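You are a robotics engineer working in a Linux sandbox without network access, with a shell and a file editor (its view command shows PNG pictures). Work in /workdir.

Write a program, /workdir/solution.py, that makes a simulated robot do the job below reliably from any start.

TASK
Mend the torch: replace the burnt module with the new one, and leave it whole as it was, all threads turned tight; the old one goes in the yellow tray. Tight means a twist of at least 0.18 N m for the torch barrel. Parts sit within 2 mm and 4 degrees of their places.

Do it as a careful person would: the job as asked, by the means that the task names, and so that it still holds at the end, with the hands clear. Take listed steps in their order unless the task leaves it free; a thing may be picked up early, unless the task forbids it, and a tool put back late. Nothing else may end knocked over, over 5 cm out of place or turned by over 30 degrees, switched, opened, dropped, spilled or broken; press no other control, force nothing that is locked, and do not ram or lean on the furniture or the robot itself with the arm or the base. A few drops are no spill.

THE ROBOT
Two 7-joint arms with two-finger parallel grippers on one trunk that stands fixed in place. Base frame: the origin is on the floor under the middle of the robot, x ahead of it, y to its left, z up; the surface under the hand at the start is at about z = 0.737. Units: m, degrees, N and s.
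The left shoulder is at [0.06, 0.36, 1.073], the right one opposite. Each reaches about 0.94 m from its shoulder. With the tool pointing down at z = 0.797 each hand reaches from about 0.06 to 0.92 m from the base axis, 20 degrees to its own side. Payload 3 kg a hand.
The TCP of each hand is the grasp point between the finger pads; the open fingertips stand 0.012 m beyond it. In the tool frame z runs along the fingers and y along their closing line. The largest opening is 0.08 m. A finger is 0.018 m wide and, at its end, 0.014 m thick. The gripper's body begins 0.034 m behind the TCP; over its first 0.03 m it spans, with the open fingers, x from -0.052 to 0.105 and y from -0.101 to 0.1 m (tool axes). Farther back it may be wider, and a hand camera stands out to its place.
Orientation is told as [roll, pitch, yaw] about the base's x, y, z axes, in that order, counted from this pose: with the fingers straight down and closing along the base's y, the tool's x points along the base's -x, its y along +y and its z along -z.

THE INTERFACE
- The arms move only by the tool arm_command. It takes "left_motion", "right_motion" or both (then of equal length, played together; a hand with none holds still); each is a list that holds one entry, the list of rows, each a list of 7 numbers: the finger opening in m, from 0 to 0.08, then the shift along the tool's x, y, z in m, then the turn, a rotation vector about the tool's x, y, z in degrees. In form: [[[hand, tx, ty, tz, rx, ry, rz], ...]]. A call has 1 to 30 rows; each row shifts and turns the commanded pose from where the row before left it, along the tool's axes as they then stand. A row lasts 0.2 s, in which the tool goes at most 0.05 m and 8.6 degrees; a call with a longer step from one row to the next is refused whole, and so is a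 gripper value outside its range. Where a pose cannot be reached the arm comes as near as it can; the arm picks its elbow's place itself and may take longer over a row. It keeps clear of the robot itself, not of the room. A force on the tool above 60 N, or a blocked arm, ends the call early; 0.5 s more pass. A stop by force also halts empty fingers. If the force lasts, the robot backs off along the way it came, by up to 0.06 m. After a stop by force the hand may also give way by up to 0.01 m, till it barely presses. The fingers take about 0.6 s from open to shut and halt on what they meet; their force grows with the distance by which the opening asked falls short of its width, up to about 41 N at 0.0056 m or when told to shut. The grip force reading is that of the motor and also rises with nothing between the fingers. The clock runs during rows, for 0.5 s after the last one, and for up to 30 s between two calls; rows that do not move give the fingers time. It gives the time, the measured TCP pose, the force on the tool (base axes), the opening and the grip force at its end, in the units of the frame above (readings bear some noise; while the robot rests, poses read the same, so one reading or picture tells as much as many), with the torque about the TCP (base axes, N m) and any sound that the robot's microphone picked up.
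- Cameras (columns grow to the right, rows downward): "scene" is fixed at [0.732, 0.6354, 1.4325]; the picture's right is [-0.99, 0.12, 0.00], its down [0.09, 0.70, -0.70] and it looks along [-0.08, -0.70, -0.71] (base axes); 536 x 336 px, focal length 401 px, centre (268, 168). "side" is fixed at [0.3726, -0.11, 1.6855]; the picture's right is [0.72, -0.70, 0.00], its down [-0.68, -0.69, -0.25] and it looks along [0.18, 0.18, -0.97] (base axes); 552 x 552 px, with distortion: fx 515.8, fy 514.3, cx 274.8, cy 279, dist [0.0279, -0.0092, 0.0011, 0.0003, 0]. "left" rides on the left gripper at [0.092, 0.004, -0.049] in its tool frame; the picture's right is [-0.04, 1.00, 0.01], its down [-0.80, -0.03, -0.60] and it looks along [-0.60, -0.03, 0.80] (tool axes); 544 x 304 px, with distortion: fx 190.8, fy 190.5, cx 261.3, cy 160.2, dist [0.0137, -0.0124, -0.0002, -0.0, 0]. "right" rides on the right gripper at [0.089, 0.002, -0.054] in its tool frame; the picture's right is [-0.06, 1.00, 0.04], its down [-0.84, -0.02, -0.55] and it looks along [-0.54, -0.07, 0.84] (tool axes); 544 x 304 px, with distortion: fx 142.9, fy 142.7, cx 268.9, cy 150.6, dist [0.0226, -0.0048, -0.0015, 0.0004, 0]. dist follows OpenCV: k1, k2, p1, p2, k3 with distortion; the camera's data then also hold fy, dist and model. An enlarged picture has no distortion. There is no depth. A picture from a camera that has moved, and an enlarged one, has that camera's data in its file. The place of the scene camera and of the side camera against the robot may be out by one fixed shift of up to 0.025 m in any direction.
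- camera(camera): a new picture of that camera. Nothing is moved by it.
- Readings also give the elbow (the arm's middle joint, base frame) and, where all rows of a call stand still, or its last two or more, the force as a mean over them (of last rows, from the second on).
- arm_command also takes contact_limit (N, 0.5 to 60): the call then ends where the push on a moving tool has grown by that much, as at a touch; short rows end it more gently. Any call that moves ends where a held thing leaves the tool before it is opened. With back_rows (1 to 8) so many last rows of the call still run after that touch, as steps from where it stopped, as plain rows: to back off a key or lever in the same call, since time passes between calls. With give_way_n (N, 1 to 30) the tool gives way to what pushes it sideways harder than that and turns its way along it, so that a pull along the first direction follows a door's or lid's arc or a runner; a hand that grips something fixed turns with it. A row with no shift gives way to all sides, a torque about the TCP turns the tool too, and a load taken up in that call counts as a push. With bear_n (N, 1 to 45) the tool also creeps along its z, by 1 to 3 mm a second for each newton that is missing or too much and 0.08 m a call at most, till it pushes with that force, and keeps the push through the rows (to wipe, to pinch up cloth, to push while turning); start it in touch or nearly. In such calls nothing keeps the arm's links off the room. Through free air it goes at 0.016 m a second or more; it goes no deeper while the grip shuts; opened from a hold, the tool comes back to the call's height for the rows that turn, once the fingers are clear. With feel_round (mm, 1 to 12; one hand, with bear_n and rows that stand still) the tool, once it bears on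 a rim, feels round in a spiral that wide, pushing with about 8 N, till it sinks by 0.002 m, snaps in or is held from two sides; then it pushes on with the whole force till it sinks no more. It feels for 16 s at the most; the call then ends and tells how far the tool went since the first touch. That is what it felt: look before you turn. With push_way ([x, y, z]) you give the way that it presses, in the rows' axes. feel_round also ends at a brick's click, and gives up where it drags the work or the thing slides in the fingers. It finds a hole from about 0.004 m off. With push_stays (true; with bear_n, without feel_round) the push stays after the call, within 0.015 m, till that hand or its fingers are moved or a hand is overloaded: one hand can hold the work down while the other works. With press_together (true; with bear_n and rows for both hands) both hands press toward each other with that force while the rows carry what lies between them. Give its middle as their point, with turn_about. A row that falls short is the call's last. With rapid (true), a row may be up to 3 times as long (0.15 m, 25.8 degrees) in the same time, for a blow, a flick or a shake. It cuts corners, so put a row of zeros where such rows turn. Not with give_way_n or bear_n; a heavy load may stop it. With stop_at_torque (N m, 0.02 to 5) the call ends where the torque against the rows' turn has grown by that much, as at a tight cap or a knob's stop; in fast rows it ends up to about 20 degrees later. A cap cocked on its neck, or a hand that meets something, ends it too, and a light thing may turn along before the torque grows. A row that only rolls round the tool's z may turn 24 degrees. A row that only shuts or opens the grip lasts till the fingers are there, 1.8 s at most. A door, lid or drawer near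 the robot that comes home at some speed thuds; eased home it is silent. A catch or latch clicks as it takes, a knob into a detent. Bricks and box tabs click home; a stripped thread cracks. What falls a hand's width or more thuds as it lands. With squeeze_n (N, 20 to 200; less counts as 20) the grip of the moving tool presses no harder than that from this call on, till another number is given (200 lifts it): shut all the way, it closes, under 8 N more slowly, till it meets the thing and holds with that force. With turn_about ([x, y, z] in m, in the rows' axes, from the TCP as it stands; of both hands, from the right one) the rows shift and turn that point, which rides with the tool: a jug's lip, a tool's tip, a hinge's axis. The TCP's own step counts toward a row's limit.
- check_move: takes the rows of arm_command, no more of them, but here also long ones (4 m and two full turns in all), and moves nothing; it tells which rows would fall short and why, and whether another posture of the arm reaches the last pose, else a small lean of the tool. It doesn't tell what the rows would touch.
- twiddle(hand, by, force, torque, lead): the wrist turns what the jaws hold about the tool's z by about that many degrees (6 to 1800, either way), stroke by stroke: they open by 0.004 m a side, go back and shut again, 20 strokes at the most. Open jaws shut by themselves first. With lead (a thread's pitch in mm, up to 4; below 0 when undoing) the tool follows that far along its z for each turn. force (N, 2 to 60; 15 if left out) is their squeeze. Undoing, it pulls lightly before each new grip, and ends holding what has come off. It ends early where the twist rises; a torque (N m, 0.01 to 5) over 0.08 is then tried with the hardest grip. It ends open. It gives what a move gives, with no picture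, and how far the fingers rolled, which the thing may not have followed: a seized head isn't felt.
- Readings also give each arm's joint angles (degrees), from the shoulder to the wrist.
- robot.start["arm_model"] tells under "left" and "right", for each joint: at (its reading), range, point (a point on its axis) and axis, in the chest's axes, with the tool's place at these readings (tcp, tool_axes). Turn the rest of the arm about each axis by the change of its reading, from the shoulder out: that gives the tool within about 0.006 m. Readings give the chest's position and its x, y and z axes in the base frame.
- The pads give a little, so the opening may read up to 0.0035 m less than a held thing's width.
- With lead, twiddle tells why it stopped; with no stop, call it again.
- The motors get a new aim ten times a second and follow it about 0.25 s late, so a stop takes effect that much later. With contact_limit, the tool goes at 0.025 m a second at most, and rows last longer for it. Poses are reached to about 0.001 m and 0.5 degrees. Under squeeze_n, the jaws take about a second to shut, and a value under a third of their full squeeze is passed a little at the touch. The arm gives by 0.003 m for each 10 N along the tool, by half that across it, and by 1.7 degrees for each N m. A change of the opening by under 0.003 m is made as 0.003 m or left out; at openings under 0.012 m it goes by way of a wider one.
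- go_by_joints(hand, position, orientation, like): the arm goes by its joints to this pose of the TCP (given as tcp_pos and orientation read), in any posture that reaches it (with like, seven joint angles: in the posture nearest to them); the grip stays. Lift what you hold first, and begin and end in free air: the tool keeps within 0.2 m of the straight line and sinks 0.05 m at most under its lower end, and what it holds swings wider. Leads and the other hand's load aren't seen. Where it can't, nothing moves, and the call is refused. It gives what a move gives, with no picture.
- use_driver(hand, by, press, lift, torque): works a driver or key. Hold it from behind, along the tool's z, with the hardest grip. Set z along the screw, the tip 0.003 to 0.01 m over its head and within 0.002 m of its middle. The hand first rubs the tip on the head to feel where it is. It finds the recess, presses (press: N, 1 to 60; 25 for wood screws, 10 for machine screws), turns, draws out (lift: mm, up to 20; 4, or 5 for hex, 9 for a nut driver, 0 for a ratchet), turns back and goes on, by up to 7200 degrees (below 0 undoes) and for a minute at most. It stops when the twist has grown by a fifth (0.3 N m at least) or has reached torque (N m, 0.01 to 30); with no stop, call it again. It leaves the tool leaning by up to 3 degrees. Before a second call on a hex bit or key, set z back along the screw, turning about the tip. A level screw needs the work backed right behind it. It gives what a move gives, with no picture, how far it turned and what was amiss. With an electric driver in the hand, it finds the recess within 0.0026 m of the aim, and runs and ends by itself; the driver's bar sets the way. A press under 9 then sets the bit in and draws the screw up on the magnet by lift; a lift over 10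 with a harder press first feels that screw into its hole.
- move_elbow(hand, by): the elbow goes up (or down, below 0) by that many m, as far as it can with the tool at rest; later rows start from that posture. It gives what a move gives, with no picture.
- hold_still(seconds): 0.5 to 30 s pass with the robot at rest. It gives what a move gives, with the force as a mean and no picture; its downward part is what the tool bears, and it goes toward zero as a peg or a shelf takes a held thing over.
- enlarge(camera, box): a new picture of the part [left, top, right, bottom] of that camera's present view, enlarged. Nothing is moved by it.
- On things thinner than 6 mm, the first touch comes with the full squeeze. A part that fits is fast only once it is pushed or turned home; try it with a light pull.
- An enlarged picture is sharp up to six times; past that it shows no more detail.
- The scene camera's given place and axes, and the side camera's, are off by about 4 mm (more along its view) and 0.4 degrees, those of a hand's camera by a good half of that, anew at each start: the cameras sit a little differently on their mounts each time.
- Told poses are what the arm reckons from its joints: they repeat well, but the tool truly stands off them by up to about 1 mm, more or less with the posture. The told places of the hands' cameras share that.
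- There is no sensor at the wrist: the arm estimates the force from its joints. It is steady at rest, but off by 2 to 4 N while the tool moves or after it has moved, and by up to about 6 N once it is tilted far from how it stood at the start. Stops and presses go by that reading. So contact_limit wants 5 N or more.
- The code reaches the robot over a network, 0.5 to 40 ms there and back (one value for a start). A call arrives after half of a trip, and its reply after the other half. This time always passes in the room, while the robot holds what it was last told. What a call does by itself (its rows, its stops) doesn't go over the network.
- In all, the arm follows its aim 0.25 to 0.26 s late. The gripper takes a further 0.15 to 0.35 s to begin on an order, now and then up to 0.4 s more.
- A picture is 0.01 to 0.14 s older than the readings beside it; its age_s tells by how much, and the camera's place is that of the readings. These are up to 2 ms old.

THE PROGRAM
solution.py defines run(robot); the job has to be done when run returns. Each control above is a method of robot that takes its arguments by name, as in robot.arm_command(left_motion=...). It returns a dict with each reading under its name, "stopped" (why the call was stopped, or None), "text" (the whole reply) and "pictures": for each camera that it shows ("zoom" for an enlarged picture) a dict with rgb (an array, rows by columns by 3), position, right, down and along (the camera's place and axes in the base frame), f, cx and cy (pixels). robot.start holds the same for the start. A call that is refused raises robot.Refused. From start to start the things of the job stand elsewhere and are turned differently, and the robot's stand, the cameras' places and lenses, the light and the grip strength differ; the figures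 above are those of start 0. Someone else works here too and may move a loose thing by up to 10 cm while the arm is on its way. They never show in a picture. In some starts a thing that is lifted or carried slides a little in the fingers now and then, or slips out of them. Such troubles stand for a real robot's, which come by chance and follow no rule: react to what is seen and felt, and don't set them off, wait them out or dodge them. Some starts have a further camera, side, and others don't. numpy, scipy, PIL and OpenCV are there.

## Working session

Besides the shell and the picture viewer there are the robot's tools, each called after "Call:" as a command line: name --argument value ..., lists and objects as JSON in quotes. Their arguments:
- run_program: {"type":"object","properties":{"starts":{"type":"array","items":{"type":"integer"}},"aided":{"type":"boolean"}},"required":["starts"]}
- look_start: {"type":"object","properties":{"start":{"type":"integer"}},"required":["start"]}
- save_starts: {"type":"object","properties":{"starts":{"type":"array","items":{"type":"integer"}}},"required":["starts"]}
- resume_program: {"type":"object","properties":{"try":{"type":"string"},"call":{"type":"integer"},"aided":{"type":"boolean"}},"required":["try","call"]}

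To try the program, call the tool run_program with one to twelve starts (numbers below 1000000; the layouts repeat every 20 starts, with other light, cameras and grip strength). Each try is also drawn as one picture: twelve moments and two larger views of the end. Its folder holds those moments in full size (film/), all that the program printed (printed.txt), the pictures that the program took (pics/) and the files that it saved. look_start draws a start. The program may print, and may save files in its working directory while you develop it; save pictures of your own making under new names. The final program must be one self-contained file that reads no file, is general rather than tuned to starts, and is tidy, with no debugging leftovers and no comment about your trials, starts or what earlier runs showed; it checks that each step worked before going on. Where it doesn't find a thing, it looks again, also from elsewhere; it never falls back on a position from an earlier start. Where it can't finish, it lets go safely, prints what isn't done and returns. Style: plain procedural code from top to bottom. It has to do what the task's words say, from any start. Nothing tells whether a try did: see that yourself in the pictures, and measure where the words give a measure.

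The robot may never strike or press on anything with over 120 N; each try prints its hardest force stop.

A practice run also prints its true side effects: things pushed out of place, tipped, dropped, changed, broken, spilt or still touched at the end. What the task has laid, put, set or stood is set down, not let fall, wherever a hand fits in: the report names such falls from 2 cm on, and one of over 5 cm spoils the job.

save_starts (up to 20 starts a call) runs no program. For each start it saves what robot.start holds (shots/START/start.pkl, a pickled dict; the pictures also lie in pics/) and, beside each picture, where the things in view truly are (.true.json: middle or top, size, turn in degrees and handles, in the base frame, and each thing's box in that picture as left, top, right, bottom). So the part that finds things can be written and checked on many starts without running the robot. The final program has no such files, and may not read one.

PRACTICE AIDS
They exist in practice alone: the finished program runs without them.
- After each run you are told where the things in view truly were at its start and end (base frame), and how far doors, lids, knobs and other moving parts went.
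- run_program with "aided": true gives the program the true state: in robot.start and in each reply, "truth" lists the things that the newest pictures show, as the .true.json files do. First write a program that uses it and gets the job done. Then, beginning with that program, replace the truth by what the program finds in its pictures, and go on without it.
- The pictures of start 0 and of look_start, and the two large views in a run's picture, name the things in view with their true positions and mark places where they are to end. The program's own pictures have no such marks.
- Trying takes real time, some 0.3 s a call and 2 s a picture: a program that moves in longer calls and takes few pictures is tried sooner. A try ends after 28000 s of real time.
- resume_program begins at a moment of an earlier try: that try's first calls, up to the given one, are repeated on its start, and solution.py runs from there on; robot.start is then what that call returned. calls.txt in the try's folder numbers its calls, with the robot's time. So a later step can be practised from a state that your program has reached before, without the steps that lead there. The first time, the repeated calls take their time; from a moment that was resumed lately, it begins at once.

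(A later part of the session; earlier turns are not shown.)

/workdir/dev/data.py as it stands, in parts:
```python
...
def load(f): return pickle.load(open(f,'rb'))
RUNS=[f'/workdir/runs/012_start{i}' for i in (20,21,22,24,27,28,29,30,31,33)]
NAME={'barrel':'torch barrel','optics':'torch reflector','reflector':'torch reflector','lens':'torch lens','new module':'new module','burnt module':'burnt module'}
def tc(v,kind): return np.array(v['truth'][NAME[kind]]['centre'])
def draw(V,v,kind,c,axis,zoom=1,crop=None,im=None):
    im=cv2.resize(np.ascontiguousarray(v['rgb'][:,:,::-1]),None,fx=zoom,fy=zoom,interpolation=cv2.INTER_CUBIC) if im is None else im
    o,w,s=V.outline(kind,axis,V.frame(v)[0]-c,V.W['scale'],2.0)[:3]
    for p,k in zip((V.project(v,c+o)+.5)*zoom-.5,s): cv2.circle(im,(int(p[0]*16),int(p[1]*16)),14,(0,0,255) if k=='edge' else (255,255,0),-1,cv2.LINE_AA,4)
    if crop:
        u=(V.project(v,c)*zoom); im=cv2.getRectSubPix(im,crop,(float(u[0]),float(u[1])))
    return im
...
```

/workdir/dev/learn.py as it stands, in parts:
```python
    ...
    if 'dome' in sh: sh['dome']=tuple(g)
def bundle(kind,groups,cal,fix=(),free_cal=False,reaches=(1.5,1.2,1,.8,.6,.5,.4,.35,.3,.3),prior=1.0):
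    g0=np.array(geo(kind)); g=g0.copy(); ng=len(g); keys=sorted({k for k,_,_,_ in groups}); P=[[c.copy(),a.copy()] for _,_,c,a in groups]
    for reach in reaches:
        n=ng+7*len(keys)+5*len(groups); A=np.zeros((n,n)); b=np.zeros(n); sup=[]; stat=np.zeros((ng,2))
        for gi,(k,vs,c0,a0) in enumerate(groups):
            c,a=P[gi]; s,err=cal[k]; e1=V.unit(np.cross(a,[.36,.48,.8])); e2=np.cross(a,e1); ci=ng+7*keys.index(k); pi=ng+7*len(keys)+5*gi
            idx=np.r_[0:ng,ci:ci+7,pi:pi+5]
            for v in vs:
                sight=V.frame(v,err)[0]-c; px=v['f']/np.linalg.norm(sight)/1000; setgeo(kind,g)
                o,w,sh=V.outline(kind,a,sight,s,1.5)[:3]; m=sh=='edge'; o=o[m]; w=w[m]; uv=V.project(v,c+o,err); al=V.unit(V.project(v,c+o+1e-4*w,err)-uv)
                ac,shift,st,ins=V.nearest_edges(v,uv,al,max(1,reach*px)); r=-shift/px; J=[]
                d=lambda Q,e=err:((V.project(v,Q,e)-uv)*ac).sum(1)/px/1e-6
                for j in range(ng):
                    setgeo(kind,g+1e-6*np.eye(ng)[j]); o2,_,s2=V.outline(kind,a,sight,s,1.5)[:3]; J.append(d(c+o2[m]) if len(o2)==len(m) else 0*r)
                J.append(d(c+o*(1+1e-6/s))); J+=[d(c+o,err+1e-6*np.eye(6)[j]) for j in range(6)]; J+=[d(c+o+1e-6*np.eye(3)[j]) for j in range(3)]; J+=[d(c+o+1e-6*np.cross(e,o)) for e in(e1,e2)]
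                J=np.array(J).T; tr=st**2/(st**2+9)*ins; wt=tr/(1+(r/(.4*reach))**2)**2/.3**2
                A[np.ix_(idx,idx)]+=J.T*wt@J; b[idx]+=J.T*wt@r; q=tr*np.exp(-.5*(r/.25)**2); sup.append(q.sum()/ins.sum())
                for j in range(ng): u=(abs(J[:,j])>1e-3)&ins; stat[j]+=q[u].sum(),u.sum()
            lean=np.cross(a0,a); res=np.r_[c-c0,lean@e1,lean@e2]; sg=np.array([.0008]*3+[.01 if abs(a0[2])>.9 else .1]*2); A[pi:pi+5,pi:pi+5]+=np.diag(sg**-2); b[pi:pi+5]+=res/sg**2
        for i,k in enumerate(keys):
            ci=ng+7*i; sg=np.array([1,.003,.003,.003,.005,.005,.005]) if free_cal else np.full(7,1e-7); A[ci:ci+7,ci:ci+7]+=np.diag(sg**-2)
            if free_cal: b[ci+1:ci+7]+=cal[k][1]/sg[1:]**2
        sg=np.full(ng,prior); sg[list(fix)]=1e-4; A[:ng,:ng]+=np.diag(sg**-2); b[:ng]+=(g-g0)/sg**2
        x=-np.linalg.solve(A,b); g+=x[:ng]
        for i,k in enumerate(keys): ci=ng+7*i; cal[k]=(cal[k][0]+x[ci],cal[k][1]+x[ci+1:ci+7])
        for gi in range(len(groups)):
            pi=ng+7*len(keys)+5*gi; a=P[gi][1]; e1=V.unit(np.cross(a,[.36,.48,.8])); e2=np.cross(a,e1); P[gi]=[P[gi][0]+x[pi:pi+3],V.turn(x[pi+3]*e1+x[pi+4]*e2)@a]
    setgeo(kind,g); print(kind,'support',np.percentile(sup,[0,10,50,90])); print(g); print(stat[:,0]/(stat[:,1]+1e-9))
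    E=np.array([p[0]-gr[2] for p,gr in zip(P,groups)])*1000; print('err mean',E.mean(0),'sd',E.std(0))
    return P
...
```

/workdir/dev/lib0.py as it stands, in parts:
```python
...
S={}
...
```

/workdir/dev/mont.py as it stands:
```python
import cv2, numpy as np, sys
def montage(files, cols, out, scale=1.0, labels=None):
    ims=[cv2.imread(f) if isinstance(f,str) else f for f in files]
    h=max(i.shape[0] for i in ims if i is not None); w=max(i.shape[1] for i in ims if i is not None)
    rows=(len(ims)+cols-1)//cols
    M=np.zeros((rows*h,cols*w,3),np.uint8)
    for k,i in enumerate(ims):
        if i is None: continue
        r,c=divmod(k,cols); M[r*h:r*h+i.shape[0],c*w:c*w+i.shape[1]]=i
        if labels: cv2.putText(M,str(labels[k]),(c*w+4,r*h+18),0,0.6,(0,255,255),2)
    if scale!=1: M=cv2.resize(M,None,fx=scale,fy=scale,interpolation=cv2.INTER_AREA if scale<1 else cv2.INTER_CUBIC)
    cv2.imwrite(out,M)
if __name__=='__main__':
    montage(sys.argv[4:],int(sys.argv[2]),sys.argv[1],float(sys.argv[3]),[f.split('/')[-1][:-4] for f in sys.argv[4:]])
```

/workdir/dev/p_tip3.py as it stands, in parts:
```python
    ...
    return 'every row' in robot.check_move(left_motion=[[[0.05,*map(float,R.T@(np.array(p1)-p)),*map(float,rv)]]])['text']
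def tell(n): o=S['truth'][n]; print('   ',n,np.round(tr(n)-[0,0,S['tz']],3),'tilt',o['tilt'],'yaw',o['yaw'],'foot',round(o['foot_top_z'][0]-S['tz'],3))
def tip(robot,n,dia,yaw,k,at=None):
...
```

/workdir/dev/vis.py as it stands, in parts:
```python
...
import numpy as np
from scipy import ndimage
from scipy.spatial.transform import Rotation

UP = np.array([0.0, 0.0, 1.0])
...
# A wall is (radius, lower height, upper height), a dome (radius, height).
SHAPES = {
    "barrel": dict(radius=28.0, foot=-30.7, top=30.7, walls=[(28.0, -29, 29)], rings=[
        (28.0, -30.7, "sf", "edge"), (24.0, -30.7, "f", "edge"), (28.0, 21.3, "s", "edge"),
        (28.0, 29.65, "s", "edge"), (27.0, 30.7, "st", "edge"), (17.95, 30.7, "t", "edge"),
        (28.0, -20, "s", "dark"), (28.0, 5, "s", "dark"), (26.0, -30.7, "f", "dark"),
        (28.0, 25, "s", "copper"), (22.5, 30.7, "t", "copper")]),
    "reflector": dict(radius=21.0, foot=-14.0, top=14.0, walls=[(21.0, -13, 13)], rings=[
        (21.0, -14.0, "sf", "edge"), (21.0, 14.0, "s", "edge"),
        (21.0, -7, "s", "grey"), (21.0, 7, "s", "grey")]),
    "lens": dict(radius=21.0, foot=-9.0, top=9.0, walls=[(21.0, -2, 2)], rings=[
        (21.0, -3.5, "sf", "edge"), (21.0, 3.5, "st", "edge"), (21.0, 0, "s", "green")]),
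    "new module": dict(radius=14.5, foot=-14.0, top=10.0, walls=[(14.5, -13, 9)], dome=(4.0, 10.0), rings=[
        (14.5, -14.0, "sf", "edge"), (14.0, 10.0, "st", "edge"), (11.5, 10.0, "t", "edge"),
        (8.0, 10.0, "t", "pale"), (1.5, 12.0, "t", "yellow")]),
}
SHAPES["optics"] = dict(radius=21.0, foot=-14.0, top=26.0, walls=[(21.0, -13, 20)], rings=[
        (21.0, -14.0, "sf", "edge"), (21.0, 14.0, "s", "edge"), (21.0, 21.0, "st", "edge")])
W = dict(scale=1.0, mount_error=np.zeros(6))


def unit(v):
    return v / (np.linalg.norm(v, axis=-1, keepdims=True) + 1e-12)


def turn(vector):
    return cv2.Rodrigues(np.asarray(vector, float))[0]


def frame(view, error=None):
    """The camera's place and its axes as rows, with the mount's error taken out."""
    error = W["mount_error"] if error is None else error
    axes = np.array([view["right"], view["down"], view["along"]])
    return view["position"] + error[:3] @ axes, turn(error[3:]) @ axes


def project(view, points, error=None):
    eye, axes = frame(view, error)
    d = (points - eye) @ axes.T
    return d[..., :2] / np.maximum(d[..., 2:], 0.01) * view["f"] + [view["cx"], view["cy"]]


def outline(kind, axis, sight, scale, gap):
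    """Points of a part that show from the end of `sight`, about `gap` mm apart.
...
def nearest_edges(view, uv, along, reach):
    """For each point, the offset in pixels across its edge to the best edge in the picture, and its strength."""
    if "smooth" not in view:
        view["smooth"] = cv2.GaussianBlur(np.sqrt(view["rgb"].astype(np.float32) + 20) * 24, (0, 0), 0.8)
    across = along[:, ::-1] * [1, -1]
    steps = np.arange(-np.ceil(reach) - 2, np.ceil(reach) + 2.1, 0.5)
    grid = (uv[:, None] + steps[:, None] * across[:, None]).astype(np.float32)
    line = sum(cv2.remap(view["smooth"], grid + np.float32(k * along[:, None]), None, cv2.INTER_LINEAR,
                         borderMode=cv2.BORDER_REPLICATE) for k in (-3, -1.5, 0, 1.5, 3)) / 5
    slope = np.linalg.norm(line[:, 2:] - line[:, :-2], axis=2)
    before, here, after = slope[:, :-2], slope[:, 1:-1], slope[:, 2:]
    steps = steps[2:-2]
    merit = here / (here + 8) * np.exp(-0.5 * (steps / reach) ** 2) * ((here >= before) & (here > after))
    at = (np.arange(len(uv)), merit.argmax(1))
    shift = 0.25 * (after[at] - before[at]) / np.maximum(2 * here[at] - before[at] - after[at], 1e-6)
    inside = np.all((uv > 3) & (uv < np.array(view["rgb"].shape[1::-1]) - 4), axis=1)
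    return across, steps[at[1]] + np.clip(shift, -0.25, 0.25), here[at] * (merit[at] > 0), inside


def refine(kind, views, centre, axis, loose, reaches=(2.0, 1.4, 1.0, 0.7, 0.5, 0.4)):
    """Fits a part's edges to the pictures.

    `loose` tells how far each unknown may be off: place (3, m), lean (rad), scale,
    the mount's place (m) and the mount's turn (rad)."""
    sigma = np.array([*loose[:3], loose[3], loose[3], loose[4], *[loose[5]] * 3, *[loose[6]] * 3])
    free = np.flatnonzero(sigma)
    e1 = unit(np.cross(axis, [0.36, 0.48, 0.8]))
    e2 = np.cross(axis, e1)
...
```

View /workdir/dev/m.png

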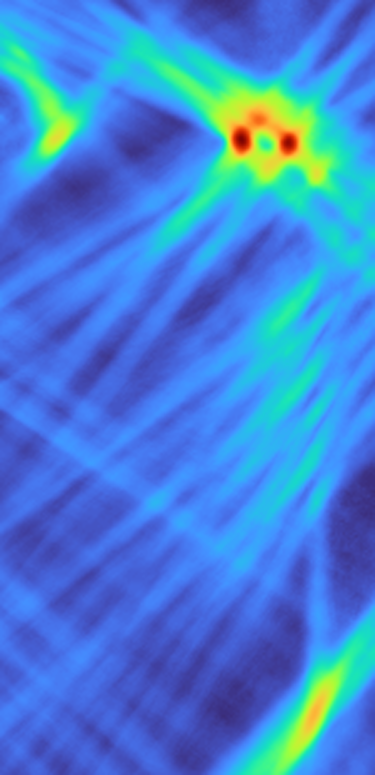

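```bash
cd /workdir/dev && python3 - <<'E'
s=open('vis.py').read()
i=s.index('SHAPES = {'); j=s.index('W = dict(')
s=s[:i]+'''SHAPES = {
    "barrel": dict(radius=28.0, foot=-30.7, top=30.7, walls=[(28.0, -29, 29)], rings=[
        (28.0, -30.7, "sf", "edge"), (24.0, -30.7, "f", "edge"), (28.0, 21.3, "s", "edge"),
        (28.0, 29.65, "s", "edge"), (27.0, 30.7, "st", "edge"), (17.95, 30.7, "t", "edge"),
        (28.0, -20, "s", "dark"), (28.0, 5, "s", "dark"), (26.0, -30.7, "f", "dark"),
        (28.0, 25, "s", "copper"), (22.5, 30.7, "t", "copper")]),
    "optics": dict(radius=21.0, foot=-14.0, top=26.0, walls=[(21.0, -13, 20)], rings=[
        (21.0, -14.0, "sf", "edge"), (21.0, 14.0, "s", "edge"), (21.0, 21.5, "st", "edge"),
        (21.0, -7, "s", "grey"), (21.0, 7, "s", "grey"), (21.0, 17.8, "s", "green")]),
    "reflector": dict(radius=21.0, foot=-14.0, top=14.0, walls=[(21.0, -13, 13)], rings=[
        (21.0, -14.0, "sf", "edge"), (21.0, 14.0, "st", "edge"), (18.0, 14.0, "t", "edge"),
        (21.0, -7, "s", "grey"), (21.0, 7, "s", "grey")]),
    "lens": dict(radius=21.0, foot=-9.0, top=9.0, walls=[(21.0, -2, 2)], rings=[
        (21.0, -3.75, "sf", "edge"), (21.0, 3.75, "st", "edge"), (21.0, 0, "s", "green")]),
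    "new module": dict(radius=14.5, foot=-13.8, top=9.2, walls=[(14.55, -13, 7)], dome=(4.05, 9.3), rings=[
        (14.5, -13.8, "sf", "edge"), (14.5, 8.0, "s", "edge"), (13.5, 9.1, "st", "edge"), (11.55, 9.3, "t", "edge"),
        (8.0, 9.3, "t", "pale"), (1.2, 11.5, "t", "yellow")]),
    "burnt module": dict(radius=14.5, foot=-13.8, top=9.2, walls=[(14.55, -13, 7)], rings=[
        (14.5, -13.8, "sf", "edge"), (14.5, 8.0, "st", "edge"),
        (14.5, -8, "s", "dark"), (14.5, 3, "s", "dark"), (9.0, 9.2, "t", "dark"), (9.0, -13.8, "f", "dark")]),
}
COLOURS = ["dark", "copper", "green", "grey", "pale", "yellow"]
'''+s[j:]
i=s.index('def refine')
s=s[:i]+'''def refine(kind, views, centre, axis, loose, reaches):
    """Fits a part's edges to the pictures. `loose` tells how far its x, y, z (m) and lean (rad) may be off."""
    sigma = np.array([*loose, loose[3]])
    e1 = unit(np.cross(axis, [0.36, 0.48, 0.8]))
    leans = np.array([e1, np.cross(axis, e1)])
    x = np.zeros(5)
    for reach in reaches:
        middle, up = centre + x[:3], turn(x[3:] @ leans) @ axis
        found = []
        for view in views:
            sight = frame(view)[0] - middle
            px = view["f"] / np.linalg.norm(sight) / 1000
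            offsets, ways, shows = outline(kind, up, sight, W["scale"], 1.5)
            offsets, ways = offsets[shows == "edge"], ways[shows == "edge"]
            uv = project(view, middle + offsets)
            moves = [(project(view, middle + offsets + 1e-5 * way) - uv) / 1e-5
                     for way in (ways, *np.eye(3), *np.cross(leans[:, None], offsets))]
            across, shift, strength, inside = nearest_edges(view, uv, unit(moves[0]), max(1.0, reach * px))
            slopes = np.sum(moves[1:] * across, axis=2).T / px * sigma
            found.append((slopes, -shift / px, inside * strength ** 2 / (strength ** 2 + 9), inside))
        slopes, miss, trust, inside = map(np.concatenate, zip(*found))
        step = np.zeros(5)
        for _ in range(4):
            weight = 4 * trust / (1 + ((miss + slopes @ step) / (0.6 * reach)) ** 2) ** 2
            step = -np.linalg.solve(slopes.T * weight @ slopes + np.eye(5), slopes.T * weight @ miss + x / sigma)
        x += step * sigma
    agree = np.exp(-0.5 * ((miss + slopes @ step) / (0.7 * reach)) ** 2)
    return dict(kind=kind, centre=centre + x[:3], axis=turn(x[3:] @ leans) @ axis,
                support=np.sum(trust * agree) / max(inside.sum(), 0.7 * len(inside)))


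def ramp(value, low, high):
    return np.clip((value - low) / (high - low), 0, 1)


def colour_maps(rgb):
    r, g, b = np.moveaxis(rgb.astype(np.float32) + 1, -1, 0)
    bright = np.maximum(np.maximum(r, g), b)
    rich = 1 - np.minimum(np.minimum(r, g), b) / bright
    return dict(dark=ramp(bright, 150, 95),
                copper=np.maximum(ramp(b / r, 0.8, 0.62) * ramp(g / r, 1.1, 0.98), ramp(r, 225, 245)),
                green=ramp(r / g, 0.8, 0.6) * ramp(b / g, 0.98, 0.85),
                grey=ramp(rich, 0.35, 0.2) * ramp(bright, 45, 70),
                pale=ramp(rich, 0.4, 0.25) * ramp(bright, 55, 85),
                yellow=ramp(b / g, 0.7, 0.45) * ramp(g / r, 0.55, 0.68) * ramp(g / r, 1.2, 1.08) * ramp(bright, 50, 80))


def evidence(view, shrink, spread):
    """Eight maps of the edges within `spread` pixels, by their direction, then the maps of COLOURS."""
    if (shrink, spread) not in view:
        rgb = cv2.resize(view["rgb"], None, fx=1 / shrink, fy=1 / shrink, interpolation=cv2.INTER_AREA)
        tone = cv2.GaussianBlur(np.sqrt(rgb.astype(np.float32) + 20) * 24, (0, 0), 0.6)
        du, dv = cv2.Scharr(tone, -1, 1, 0) / 32, cv2.Scharr(tone, -1, 0, 1) / 32
        total = np.sum(du ** 2 + dv ** 2, axis=2)
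        disc = cv2.getStructuringElement(cv2.MORPH_ELLIPSE, (2 * spread + 1,) * 2)
        maps = []
        for a in np.arange(8) * np.pi / 8:
            along = np.sum((du * float(np.cos(a)) + dv * float(np.sin(a))) ** 2, axis=2)
            edge = np.maximum(total - 6 * along, 0)
            edge = edge / (edge + 25)
            maps.append(0.7 * cv2.dilate(edge, disc) + 0.3 * edge)
        colours = colour_maps(rgb)
        view[shrink, spread] = np.pad(np.array(maps + [colours[name] for name in COLOURS]), ((0, 0), (1, 1), (1, 1)))
    return view[shrink, spread]


def likeness(kind, view, centres, axis, step):
    """How well the picture agrees with the part at each of these nearby centres, from 0 to 1."""
    eye, axes = frame(view)
    middle = centres.mean(0)
    px = view["f"] / np.linalg.norm(eye - middle)
    shrink = max(1, int(px * step / 3))
    maps = evidence(view, shrink, 1)
    offsets, ways, shows = outline(kind, axis, eye - middle, W["scale"], SHAPES[kind]["radius"] / 5)
    along = project(view, middle + offsets + 1e-4 * ways) - project(view, middle + offsets)
    layer = np.rint(np.arctan2(along[:, 1], along[:, 0]) * 8 / np.pi).astype(int) % 8
    for k, name in enumerate(COLOURS):
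        layer[shows == name] = 8 + k
    x, y, z = np.float32(axes @ (centres - eye).T)[:, :, None] + np.float32(axes @ offsets.T)[:, None]
    zoom = view["f"] / shrink / np.maximum(z, 0.01)
    u = np.clip(x * zoom + (view["cx"] + 0.5) / shrink + 1, 0, maps.shape[2] - 1).astype(int)
    v = np.clip(y * zoom + (view["cy"] + 0.5) / shrink + 1, 0, maps.shape[1] - 1).astype(int)
    value = maps[layer, v, u]
    score = value[:, layer < 8].mean(1)
    for k in np.unique(layer[layer >= 8]):
        score *= 0.3 + 0.7 * ramp(value[:, layer == k].mean(1), 0, 0.7)
    return score


def sweep(kind, views, centres, axes, step, count):
    """The `count` most likely, well parted poses among all pairs of these centres and axes."""
    tiles = np.unique(np.floor((centres - centres.min(0)) / 0.05), axis=0, return_inverse=True)[1].ravel()
    scores = np.zeros((len(views), len(centres), len(axes)), np.float32)
    for tile in range(tiles.max() + 1):
        members = np.flatnonzero(tiles == tile)
        for k, view in enumerate(views):
            uv = project(view, centres[members])
            if np.any(np.all((uv > 0) & (uv < view["rgb"].shape[1::-1]), axis=1)):
                for j, axis in enumerate(axes):
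                    scores[k, members, j] = likeness(kind, view, centres[members], axis, step)
    score = np.sort(scores, axis=0)[-3:].mean(0)
    poses = []
    while len(poses) < count and score.max() > 0:
        i, j = np.unravel_index(score.argmax(), score.shape)
        poses.append((centres[i], axes[j], score[i, j]))
        near = np.linalg.norm(centres - centres[i], axis=1) < 2.5 * step
        score[np.ix_(near, np.array(axes) @ axes[j] > 0.95)] = 0
    return poses


def lattice(centre, spans, step):
    steps = [np.arange(-int(span / step), int(span / step) + 1) * step for span in spans]
    return centre + np.stack(np.meshgrid(*steps, indexing="ij"), -1).reshape(-1, 3)


def measure(kind, view, centres, axes, loose, step=0.0015):
    """The part's best fitting pose in a close picture, with its support from 0 to 1."""
    fits = [dict(kind=kind, centre=centres.mean(0), axis=axes[0], support=0.0)]
    for centre, axis, _ in sweep(kind, [view], centres, axes, step, 5):
        fit = refine(kind, [view], centre, axis, loose, (1.5, 1.5, 1.0, 1.0, 0.7, 0.5, 0.4))
        fits.append(fit)
    return max(fits, key=lambda fit: fit["support"])
'''
s=s.replace("merit = here / (here + 8)","merit = here / (here + 20)")
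open('vis.py','w').write(s)
E
cat > t5.py <<'E'
from data import *
import vis as V,time
cal=load('cal.pkl'); rng=np.random.default_rng(0); bad=[]
SETS={'barrel':['c?','04_*','05_*','06_*','3?_see_barrel'],'optics':['07_*','08_*','09_*','10_*','11_*','12_*','26_see*','27_*','28_*','29_*','30_*','31_left'],'new module':['20_*','21_*','22_*','23_*','24_*','25_left'],'burnt module':['13_*','14_*','15_*','16_*','17_*','18_*']}
out={}
for K,pats in SETS.items():
    if len(sys.argv)>1 and K[0:2] not in sys.argv[1]: continue
    for p in pats:
        E=[];t=time.time()
        for d in RUNS:
            for fn in sorted(glob.glob(f'{d}/{p}.pkl')):
                if d.endswith('24') and p[:2].isdigit() and 28<=int(p[:2])<=31 or '29/32_see' in fn: continue
                v=load(fn); V.W.update(scale=cal[d][0],mount_error=cal[d][1]); c=tc(v,K)
                f=V.measure(K,v,V.lattice(c+rng.uniform(-1,1,3)*[.005,.005,.001],[.012,.012,0],.0015),[V.UP],[.01,.01,.001,.02])
                E.append([*(f['centre']-c)*1000,*f['axis'][:2]*57,f['support']]); out[fn]=(d,K,f['centre'],f['axis'],f['support'])
                if f['support']<.5 and K!='burnt module': bad.append((fn[-22:],draw(V,v,K,f['centre'],f['axis'])))
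        E=np.array(E); print(K,p,'max',abs(E[:,:5]).max(0),'sup',np.percentile(E[:,5],[0,20,50]),round((time.time()-t)/len(E),2))
pickle.dump(out,open('fits.pkl','wb'))
if bad: montage([b[1] for b in bad[:12]],3,'m.png',1,[b[0] for b in bad])
print(len(bad))
E
python3 t5.py
```

```text
barrel c? max [1.08 1.81 0.76 0.51 0.45] sup [0.75 0.8  0.87] 0.09
barrel 04_* max [0.46 0.5  1.09 0.77 0.58] sup [0.66 0.69 0.85] 0.09
barrel 05_* max [0.68 1.2  1.05 0.67 0.89] sup [0.74 0.75 0.9 ] 0.09
barrel 06_* max [0.44 0.57 0.93 0.17 0.49] sup [0.81 0.85 0.91] 0.1
barrel 3?_see_barrel max [0.63 0.89 0.92 0.17 0.46] sup [0.82 0.86 0.9 ] 0.1
optics 07_* max [1.01 0.55 1.19 0.6  0.58] sup [0.83 0.84 0.89] 0.08
optics 08_* max [1.56 1.65 0.85 1.37 0.62] sup [0.75 0.78 0.8 ] 0.08
optics 09_* max [1.57 0.88 1.34 0.72 0.77] sup [0.76 0.8  0.82] 0.08
optics 10_* max [1.43 1.12 1.62 0.77 0.72] sup [0.74 0.77 0.8 ] 0.08
optics 11_* max [1.23 1.2  1.11 1.04 0.66] sup [0.79 0.81 0.84] 0.08
optics 12_* max [0.52 0.79 1.5  0.52 0.53] sup [0.82 0.82 0.85] 0.08
optics 26_see* max [0.61 0.89 1.87 0.48 0.43] sup [0.81 0.83 0.84] 0.08
optics 27_* max [0.94 1.34 1.75 0.59 0.92] sup [0.79 0.8  0.83] 0.08
optics 28_* max [1.08 0.83 1.28 0.43 0.95] sup [0.75 0.79 0.82] 0.08
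optics 29_* max [1.24 1.14 1.03 0.65 1.09] sup [0.68 0.77 0.79] 0.08
optics 30_* max [1.49 1.97 1.22 0.77 0.82] sup [0.72 0.76 0.81] 0.08
optics 31_left max [0.87 1.34 1.14 0.86 0.99] sup [0.8  0.81 0.87] 0.08
new module 20_* max [0.75 0.77 1.12 0.23 0.36] sup [0.86 0.89 0.91] 0.08
new module 21_* max [0.7  0.86 1.77 0.19 0.35] sup [0.73 0.75 0.82] 0.08
new module 22_* max [0.52 0.61 1.44 0.27 0.38] sup [0.73 0.73 0.82] 0.08
new module 23_* max [0.85 0.69 1.9  0.92 0.69] sup [0.63 0.64 0.74] 0.08
new module 24_* max [0.87 0.72 1.82 0.45 0.6 ] sup [0.72 0.76 0.85] 0.08
new module 25_left max [1.04 0.32 0.79 0.54 0.34] sup [0.74 0.8  0.82] 0.08
burnt module 13_* max [0.71 0.62 0.76 0.36 0.47] sup [0.69 0.7  0.74] 0.07
burnt module 14_* max [6.75 2.46 1.92 1.16 0.51] sup [0.5  0.56 0.62] 0.07
burnt module 15_* max [1.15 1.23 1.5  0.56 0.64] sup [0.61 0.64 0.72] 0.08
burnt module 16_* max [1.13 0.91 1.01 0.83 1.13] sup [0.66 0.71 0.72] 0.08
burnt module 17_* max [0.7  1.01 1.37 0.77 1.1 ] sup [0.66 0.73 0.75] 0.08
burnt module 18_* max [1.08 0.75 1.2  0.33 0.48] sup [0.9  0.92 0.94] 0.08
0
```

```bash
cd /workdir/dev && sed -i 's/def bundle(kind,groups,cal,/def bundle(kind,groups,cal,P0=None,/; s/P=\[\[c.copy(),a.copy()\] for _,_,c,a in groups\]/P=P0 or [[c.copy(),a.copy()] for _,_,c,a in groups]/' learn.py && cat > t4.py <<'E'
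from learn import *
cal=load('cal.pkl'); F=load('fits.pkl')
for K in ('barrel','optics','new module'):
    G=[];P=[]
    for fn,(d,k,c,a,s) in F.items():
        if k==K: v=load(fn); G.append((d,[v],tc(v,K),V.UP)); P.append([c,a])
    bundle(K,G,cal,P,fix=[2,3,6,9] if K=='barrel' else [],free_cal=K=='barrel',reaches=(.7,.6,.5,.4,.4,.35))
    del G
for d in RUNS: print(d[-2:],round(cal[d][0]*56,2),load(d+'/01_before.pkl')['width'],cal[d][1]*[1e3,1e3,1e3,57,57,57])
pickle.dump(cal,open('cal.pkl','wb'))
E
python3 t4.py
```

```text
barrel support [0.63 0.75 0.88 0.91]
[ 28.02 -30.67  24.   -30.7   27.99  21.28  28.    29.61  27.01  30.7   17.95  30.67  28.04]
[0.85 0.85 0.   0.   0.95 0.95 0.88 0.88 0.84 0.84 0.86 0.86 0.74]
err mean [ 0.07  0.05 -0.  ] sd [0.37 0.43 0.34]
optics support [0.28 0.48 0.81 0.88]
[ 21.03 -14.22  21.02  14.17  21.09  21.79  21.13]
[0.82 0.82 0.78 0.78 0.71 0.71 0.75]
err mean [-0.01  0.02 -0.  ] sd [0.35 0.41 0.5 ]
new module support [0.24 0.61 0.8  0.9 ]
[ 14.49 -13.22  14.55   8.8   13.51   9.86  11.54   9.99  14.6    4.13   9.65]
[0.75 0.75 0.76 0.76 0.79 0.79 0.74 0.74 0.62 0.74 0.74]
err mean [0.04 0.05 0.04] sd [0.4  0.34 0.46]
20 58.16 0.0575 [ 2.11 -0.35  5.18  0.17 -0.05  0.08]
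21 56.49 0.0566 [-0.03  0.23 -3.73 -0.03  0.03 -0.04]
22 57.72 0.0574 [ 0.43 -2.8   0.54 -0.15  0.03  0.04]
24 51.62 0.0518 [ 0.51 -0.45 -1.6  -0.08  0.08 -0.04]
27 58.95 0.058 [-0.06 -3.06  1.44  0.02  0.28  0.09]
28 54.55 0.0545 [ 0.86 -2.04  0.6   0.12  0.15  0.08]
29 60.06 0.0589 [ 1.25 -2.95 -1.41  0.07 -0.06 -0.03]
30 59.08 0.0585 [ 0.53 -0.61  4.03  0.02 -0.25 -0.18]
31 60.63 0.0602 [-0.73  0.54 -2.97  0.02  0.17  0.06]
33 59.48 0.0592 [ 0.34 -0.53 -1.63  0.06  0.05  0.08]
```

```bash
cd /workdir/dev && python3 - <<'E'
s=open('vis.py').read()
i=s.index('    "optics": dict'); j=s.index('COLOURS =')
s=s[:i]+'''    "optics": dict(radius=21.0, foot=-14.2, top=26.0, walls=[(21.1, -13, 20)], rings=[
        (21.0, -14.2, "sf", "edge"), (21.0, 14.2, "s", "edge"), (21.1, 21.8, "st", "edge"),
        (21.0, -7, "s", "grey"), (21.0, 7, "s", "grey"), (21.0, 18, "s", "green")]),
    "reflector": dict(radius=21.0, foot=-14.2, top=14.2, walls=[(21.1, -13, 13)], rings=[
        (21.0, -14.2, "sf", "edge"), (21.0, 14.2, "st", "edge"), (18.0, 14.2, "t", "edge"),
        (21.0, -7, "s", "grey"), (21.0, 7, "s", "grey")]),
    "lens": dict(radius=21.0, foot=-9.0, top=9.0, walls=[(21.1, -2, 2)], rings=[
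        (21.0, -3.8, "sf", "edge"), (21.1, 3.8, "st", "edge"), (21.0, 0, "s", "green")]),
    "new module": dict(radius=14.5, foot=-14.1, top=9.9, walls=[(14.6, -12, 8)], dome=(4.1, 9.7), rings=[
        (14.5, -13.2, "sf", "edge"), (14.55, 8.8, "s", "edge"), (13.5, 9.85, "st", "edge"), (11.55, 10.0, "t", "edge"),
        (8.0, 10.0, "t", "pale"), (1.2, 12.0, "t", "yellow")]),
    "burnt module": dict(radius=14.5, foot=-14.1, top=9.9, walls=[(14.6, -12, 8)], rings=[
        (14.5, -13.2, "sf", "edge"), (14.55, 8.8, "st", "edge"),
        (14.5, -8, "s", "dark"), (14.5, 3, "s", "dark"), (9.0, 9.9, "t", "dark"), (9.0, -14.1, "f", "dark")]),
}
'''+s[j:]
s=s.replace("from scipy import ndimage\n","from scipy import ndimage\nfrom scipy.optimize import least_squares\n")
s+='''

def calibrate(sightings, width=None):
    """Finds the parts' scale and the error of the camera's mount from looks at the standing barrel.

    A sighting is a view with the barrel's unscaled place and its axis in the camera's axes."""
    def misses(x):
        rows = [x[4:7] / 0.0025, x[7:] / 0.003, [] if width is None else [(x[3] * 0.056 - width) / 0.0004]]
        for view, place, axis in sightings:
            eye, axes = frame(view, x[4:])
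            far = np.linalg.norm(place)
            miss = axes @ (x[:3] - eye) - x[3] * place
            depth = miss @ place / far
            rows += [(miss - depth * place / far) / 0.0004, [depth / (0.0004 + 0.01 * far ** 2)],
                     (axis @ axes)[:2] / (0.04 * far)]
        return np.concatenate(rows)

    view, place, _ = sightings[0]
    eye, axes = frame(view)
    x = least_squares(misses, [*(eye + place @ axes), 1, *np.zeros(6)], loss="soft_l1", x_scale=0.01).x
    W.update(scale=x[3], mount_error=x[4:])
    return x[:3], np.sqrt(np.mean(misses(x) ** 2))


def sighting(view, fit):
    eye, axes = frame(view)
    return view, axes @ (fit["centre"] - eye) / W["scale"], axes @ fit["axis"]
'''
open('vis.py','w').write(s)
E
cat > t6.py <<'E'
from data import *
import vis as V
cal0=load('cal.pkl'); cal={}
for d in RUNS+[f'/workdir/runs/008_start{i}' for i in (0,1,2,4,7,8,9,12,14,15,17,19)]:
    vs=[load(f) for f in sorted(glob.glob(f'{d}/c?.pkl'))+sorted(glob.glob(f'{d}/sb?.pkl'))]; c=tc(vs[0],'barrel'); w=load(d+('/01_before.pkl' if '012' in d else '/g1.pkl'))['width']
    V.W.update(scale=1,mount_error=np.zeros(6)); S=[];sup=[]
    for v in vs:
        f=V.measure('barrel',v,V.lattice(c,[.012,.012,.012],.002),[V.UP],[.03,.03,.03,.02],.002); sup.append(f['support'])
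        if f['support']>.55: S.append(V.sighting(v,f))
    X,r=V.calibrate(S); a=f"{(X-c)*1000} {V.W['scale']*56-w*1000:.1f} {r:.2f}"
    X,r=V.calibrate(S,w+.0004); print(d[-2:],np.array(sup),a,'|',(X-c)*1000,f"{V.W['scale']*56-w*1000:.1f}",(V.W['mount_error']-cal0[d][1])*[1e3,1e3,1e3,57,57,57] if d in cal0 else '')
    cal[d]=(V.W['scale'],V.W['mount_error'])
pickle.dump(cal,open('cal2.pkl','wb'))
E
python3 t6.py
```

```text
20 [0.81 0.83 0.8  0.84] [-0.08 -0.53 -2.25] 2.5 0.40 | [-0.04 -0.53 -0.15] 0.6 [-0.23  0.2   0.21 -0.01 -0.02 -0.08]
21 [0.79 0.8  0.77 0.83] [0.58 0.24 0.12] -0.6 0.38 | [ 0.59  0.24 -0.75] 0.3 [ 0.1  -0.41 -0.38  0.06  0.03  0.07]
22 [0.89 0.89 0.89 0.91] [ 0.59  1.18 -0.54] 0.5 0.43 | [ 0.59  1.18 -0.4 ] 0.4 [ 0.62 -0.53  0.34  0.1  -0.12 -0.06]
24 [0.73 0.81 0.75 0.82] [0.75 0.47 0.92] -0.6 0.34 | [ 0.73  0.48 -0.12] 0.3 [ 0.31 -0.2  -1.02  0.14  0.04  0.08]
27 [0.88 0.9  0.89 0.89] [0.48 1.1  0.93] 0.8 0.48 | [0.48 1.09 1.36] 0.4 [ 0.11  0.71  0.49  0.02 -0.14 -0.08]
28 [0.81 0.79 0.77 0.8 ] [ 0.68 -0.11 -0.45] 0.4 0.46 | [ 0.68 -0.11 -0.5 ] 0.4 [ 0.15 -0.04 -0.33  0.02  0.01 -0.01]
29 [0.88 0.88 0.91 0.92] [0.16 0.04 0.5 ] 0.9 0.59 | [0.16 0.02 1.08] 0.4 [ 0.03  0.57  1.01 -0.01  0.02  0.04]
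30 [0.9  0.89 0.94 0.89] [-0.57  0.31 -1.16] 1.1 0.52 | [-0.56  0.31 -0.55] 0.4 [-0.05 -0.56  0.72 -0.01  0.02  0.04]
31 [0.85 0.86 0.89 0.86] [-0.49  0.03  0.25] -0.2 0.32 | [-0.5   0.03 -0.42] 0.3 [-0.36 -0.73  0.8   0.02 -0.07 -0.05]
33 [0.91 0.91 0.9  0.93] [ 0.28 -0.66 -0.98] 0.3 0.28 | [ 0.27 -0.66 -1.08] 0.4 [-0.36 -0.28  0.6  -0.02 -0.02 -0.04]
t0 [0.76 0.88 0.85 0.88 0.75 0.76 0.79 0.8 ] [ 0.37 -0.12 -0.86] 0.3 0.32 | [ 0.37 -0.12 -0.86] 0.3 
t1 [0.75 0.88 0.83 0.88 0.76 0.73 0.77 0.84] [0.56 0.34 0.33] 0.2 0.59 | [0.56 0.34 0.36] 0.3 
t2 [0.77 0.91 0.84 0.9  0.78 0.77 0.76 0.83] [-0.22 -0.25 -0.24] 0.4 0.38 | [-0.22 -0.25 -0.24] 0.4 
t4 [0.69 0.79 0.72 0.79 0.61 0.61 0.62 0.55] [ 0.02  0.55 -1.66] 0.8 0.77 | [ 0.02  0.55 -1.72] 0.7 
t7 [0.77 0.87 0.84 0.87 0.69 0.72 0.22 0.53] [-0.24  0.88  0.53] 0.5 0.40 | [-0.24  0.88  0.56] 0.5 
t8 [0.81 0.87 0.86 0.88 0.76 0.76 0.8  0.87] [ 0.16 -0.25 -2.4 ] 0.0 0.52 | [ 0.16 -0.25 -2.34] 0.1 
t9 [0.8  0.84 0.87 0.87 0.8  0.82 0.82 0.8 ] [ 0.48  0.36 -0.79] 0.2 0.30 | [ 0.48  0.36 -0.77] 0.2 
12 [0.81 0.88 0.88 0.92 0.82 0.8  0.51 0.66] [-0.76 -0.06 -0.5 ] -0.1 0.47 | [-0.76 -0.07 -0.42] -0.0 
14 [0.81 0.9  0.85 0.86 0.87 0.78 0.81 0.84] [-0.01 -0.18 -0.46] 0.1 0.36 | [-0.01 -0.19 -0.42] 0.1 
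15 [0.71 0.78 0.74 0.82 0.54 0.62 0.66 0.74] [ 0.22 -0.3   0.46] 0.9 0.45 | [ 0.23 -0.3   0.42] 0.9 
17 [0.8  0.83 0.84 0.86 0.7  0.74 0.72 0.84] [-0.23 -0.29 -1.5 ] 0.4 0.47 | [-0.23 -0.29 -1.5 ] 0.4 
19 [0.8  0.85 0.84 0.88 0.74 0.76 0.79 0.84] [ 0.07  0.54 -0.94] 0.2 0.41 | [ 0.07  0.53 -0.9 ] 0.2 
```

```bash
cd /workdir/dev && python3 - <<'E'
s=open('vis.py').read()
s=s.replace('''def evidence(view, shrink, spread):
    """Eight maps of the edges within `spread` pixels, by their direction, then the maps of COLOURS."""
    if (shrink, spread) not in view:''','''def evidence(view, shrink):
    """Maps of the shrunk picture: eight of its edges, by their direction, then those of COLOURS."""
    if shrink not in view:''')
s=s.replace('''        disc = cv2.getStructuringElement(cv2.MORPH_ELLIPSE, (2 * spread + 1,) * 2)\n''','').replace("cv2.dilate(edge, disc)","cv2.dilate(edge, None)").replace("view[shrink, spread]","view[shrink]")
s=s.replace("""    shrink = max(1, int(px * step / 3))
    maps = evidence(view, shrink, 1)""","""    shrink = max(1, round(px * step * 0.8) / 2)
    maps = evidence(view, shrink)""")
open('vis.py','w').write(s)
E
cat > t7.py <<'E'
from data import *
import vis as V,time
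cal=load('cal2.pkl')
def rep(kind,P,c):
    d=[np.linalg.norm(p[0]-c) for p in P]; good=[p[2] for p,x in zip(P,d) if x<.012]; bad=[p[2] for p,x in zip(P,d) if x>.03]
    return f"{kind[:3]} {d[0]*1000:.0f}mm {max(good+[0]):.2f}/{max(bad+[0]):.2f}"
for d in RUNS:
    V.W.update(scale=1,mount_error=np.zeros(6)); vs=[load(f'{d}/z{k}.pkl') for k in range(4)]; T=load(d+'/c0.pkl'); t=time.time()
    o=[rep('barrel',V.sweep('barrel',vs,V.lattice(np.array([.55,.05,.813]),[.25,.35,.021],.005),[V.UP],.005,40),tc(T,'barrel')),f'{time.time()-t:.1f}s']
    V.W.update(scale=cal[d][0],mount_error=cal[d][1]); tz=T['truth']['new module']['foot_top_z'][0]; t=time.time()
    o+=[rep('new',V.sweep('new module',vs,V.lattice(np.array([.5,.05,tz+.014]),[.28,.4,0],.0025),[V.UP],.0025,20),tc(T,'new module')),f'{time.time()-t:.1f}s']
    if glob.glob(d+'/m0.pkl'):
        vs=[load(f'{d}/m{k}.pkl') for k in range(3)]
        for K,st in(('barrel',.004),('optics',.003),('lens',.003),('burnt module',.003)):
            c=tc(vs[-1],K); o.append(rep(K,V.sweep(K,vs,V.lattice(np.array([.5,.05,c[2]]),[.28,.4,0],st),[V.UP],st,20),c))
    print(d[-2:],*o,sep=' | ')
E
python3 t7.py
```

```text
20 | bar 7mm 0.67/0.33 | 0.9s | new 2mm 0.73/0.18 | 0.5s | bar 1mm 0.73/0.33 | opt 2mm 0.55/0.19 | len 2mm 0.51/0.24 | bur 3mm 0.88/0.49
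21 | bar 17mm 0.63/0.28 | 0.9s | new 1mm 0.84/0.24 | 0.5s | bar 2mm 0.80/0.26 | opt 1mm 0.38/0.23 | len 1mm 0.39/0.26 | bur 1mm 0.93/0.50
22 | bar 7mm 0.86/0.46 | 0.9s | new 2mm 0.61/0.20 | 0.5s | bar 2mm 0.83/0.31 | opt 1mm 0.71/0.33 | len 1mm 0.74/0.45 | bur 1mm 0.95/0.56
24 | bar 8mm 0.77/0.32 | 0.9s | new 3mm 0.39/0.18 | 0.5s | bar 1mm 0.86/0.31 | opt 1mm 0.33/0.28 | len 143mm 0.31/0.38 | bur 1mm 0.89/0.59
27 | bar 6mm 0.56/0.37 | 0.9s | new 2mm 0.64/0.18 | 0.5s
28 | bar 4mm 0.59/0.42 | 0.9s | new 3mm 0.56/0.21 | 0.5s
29 | bar 4mm 0.80/0.46 | 0.9s | new 1mm 0.89/0.22 | 0.5s | bar 1mm 0.72/0.25 | opt 3mm 0.69/0.30 | len 1mm 0.62/0.36 | bur 3mm 0.75/0.51
30 | bar 8mm 0.85/0.49 | 0.9s | new 2mm 0.89/0.21 | 0.5s | bar 3mm 0.84/0.30 | opt 1mm 0.73/0.27 | len 2mm 0.82/0.35 | bur 2mm 0.95/0.63
31 | bar 2mm 0.83/0.31 | 0.9s | new 2mm 0.89/0.20 | 0.5s | bar 3mm 0.88/0.27 | opt 1mm 0.48/0.27 | len 1mm 0.50/0.35 | bur 1mm 0.97/0.52
33 | bar 9mm 0.71/0.55 | 0.9s | new 2mm 0.60/0.21 | 0.5s | bar 2mm 0.92/0.29 | opt 3mm 0.81/0.28 | len 3mm 0.86/0.35 | bur 2mm 0.65/0.64
```

```bash
cd /workdir/dev
cat > maps.py <<'E'
from vis import *
CELL = 0.005
CORNER = np.array([0.1, -0.5])
GRID = CORNER + CELL * np.stack(np.meshgrid(np.arange(170), np.arange(220), indexing="ij"), -1)
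LEVELS = CELL * np.arange(50)


def sample(view, image, height, outside=np.nan):
    """The image's values over the grid, on a level plane this high above the table."""
    points = np.dstack([GRID, np.full(GRID.shape[:2], W["table"] + height)])
    return cv2.remap(np.float32(image), np.float32(project(view, points)), None, cv2.INTER_NEAREST, borderValue=outside)


def bare_table(view):
    """The pixels that are smooth and of the table's colour."""
    tone = np.log(cv2.GaussianBlur(np.float32(view["rgb"]), (0, 0), 0.8) + 10)
    light = tone.mean(2)
    detail = np.abs(light - cv2.GaussianBlur(light, (0, 0), 2.0))
    traits = [light, tone[..., 0] - tone[..., 1], tone[..., 2] - tone[..., 1], detail]
    offset = GRID - W["torch"][:2]
    around = (np.abs(offset[..., 0] + 0.05) < 0.1) & (np.abs(offset[..., 1]) < 0.25)
    usual = [np.nanmedian(sample(view, trait, 0)[around]) for trait in traits]
    bare = ((np.abs(traits[0] - usual[0] + 0.15) < 0.45) & (np.abs(traits[1] - usual[1]) < 0.1)
            & (np.abs(traits[2] - usual[2] + 0.03) < 0.15) & (detail < 0.008 + 3.5 * usual[3]))
    labels, _ = ndimage.label(~bare, np.ones((3, 3)))
    return cv2.erode(np.uint8(bare | (np.bincount(labels.ravel())[labels] < 8)), np.ones((5, 5), np.uint8))


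def carve(views):
    """How high things may stand on each cell: space is free where a view sees bare table through it."""
    masks = [bare_table(view) for view in views]
    heights = np.zeros(GRID.shape[:2])
    for level in LEVELS:
        seen = np.array([sample(view, mask, level) for view, mask in zip(views, masks)])
        taken = ~np.any(seen == 1, axis=0) & (np.sum(seen == 0, axis=0) >= (2 if level else 0))
        heights[taken] = level + CELL
    return heights
E
cat > t8.py <<'E'
from data import *
import vis as V,maps as M,time
cal=load('cal2.pkl'); ims=[]
for d in [RUNS[int(i)] for i in sys.argv[1]]:
    vs=[load(f'{d}/z{k}.pkl') for k in range(4)]; T=load(d+'/c0.pkl')
    V.W.update(scale=cal[d][0],mount_error=cal[d][1],table=T['truth']['new module']['foot_top_z'][0],torch=tc(T,'barrel'))
    for v in vs[:2]:
        m=M.bare_table(v); im=v['rgb'][:,:,::-1].copy(); im[m>0]=im[m>0]*.6+[100,0,0]; ims.append(im)
    t=time.time(); H=M.carve(vs); print(time.time()-t)
    im=cv2.resize(cv2.applyColorMap(np.uint8(np.clip(H/.2,0,1)**.6*255),cv2.COLORMAP_TURBO),None,fx=2.4,fy=2.4,interpolation=0)
    for n,o in T['truth'].items():
        if n in('tumbler','tea jar','tin','plastic cup','flask','new module','torch barrel') or 'tin' in n or 'flask' in n:
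            p=(np.array(o['centre'][:2])-M.CORNER)/.005*2.4; cv2.circle(im,(int(p[1]),int(p[0])),int(o['size'][0]/.01*2.4),(255,255,255),1); cv2.putText(im,n[:7],(int(p[1])-20,int(p[0])-18),0,.4,(255,255,255))
    ims.append(im[20:20+310])
montage(ims,3,'m.png')
E
python3 t8.py 2479
```

```text
0.24976372718811035
0.24512195587158203
0.2514820098876953
0.25293874740600586
```

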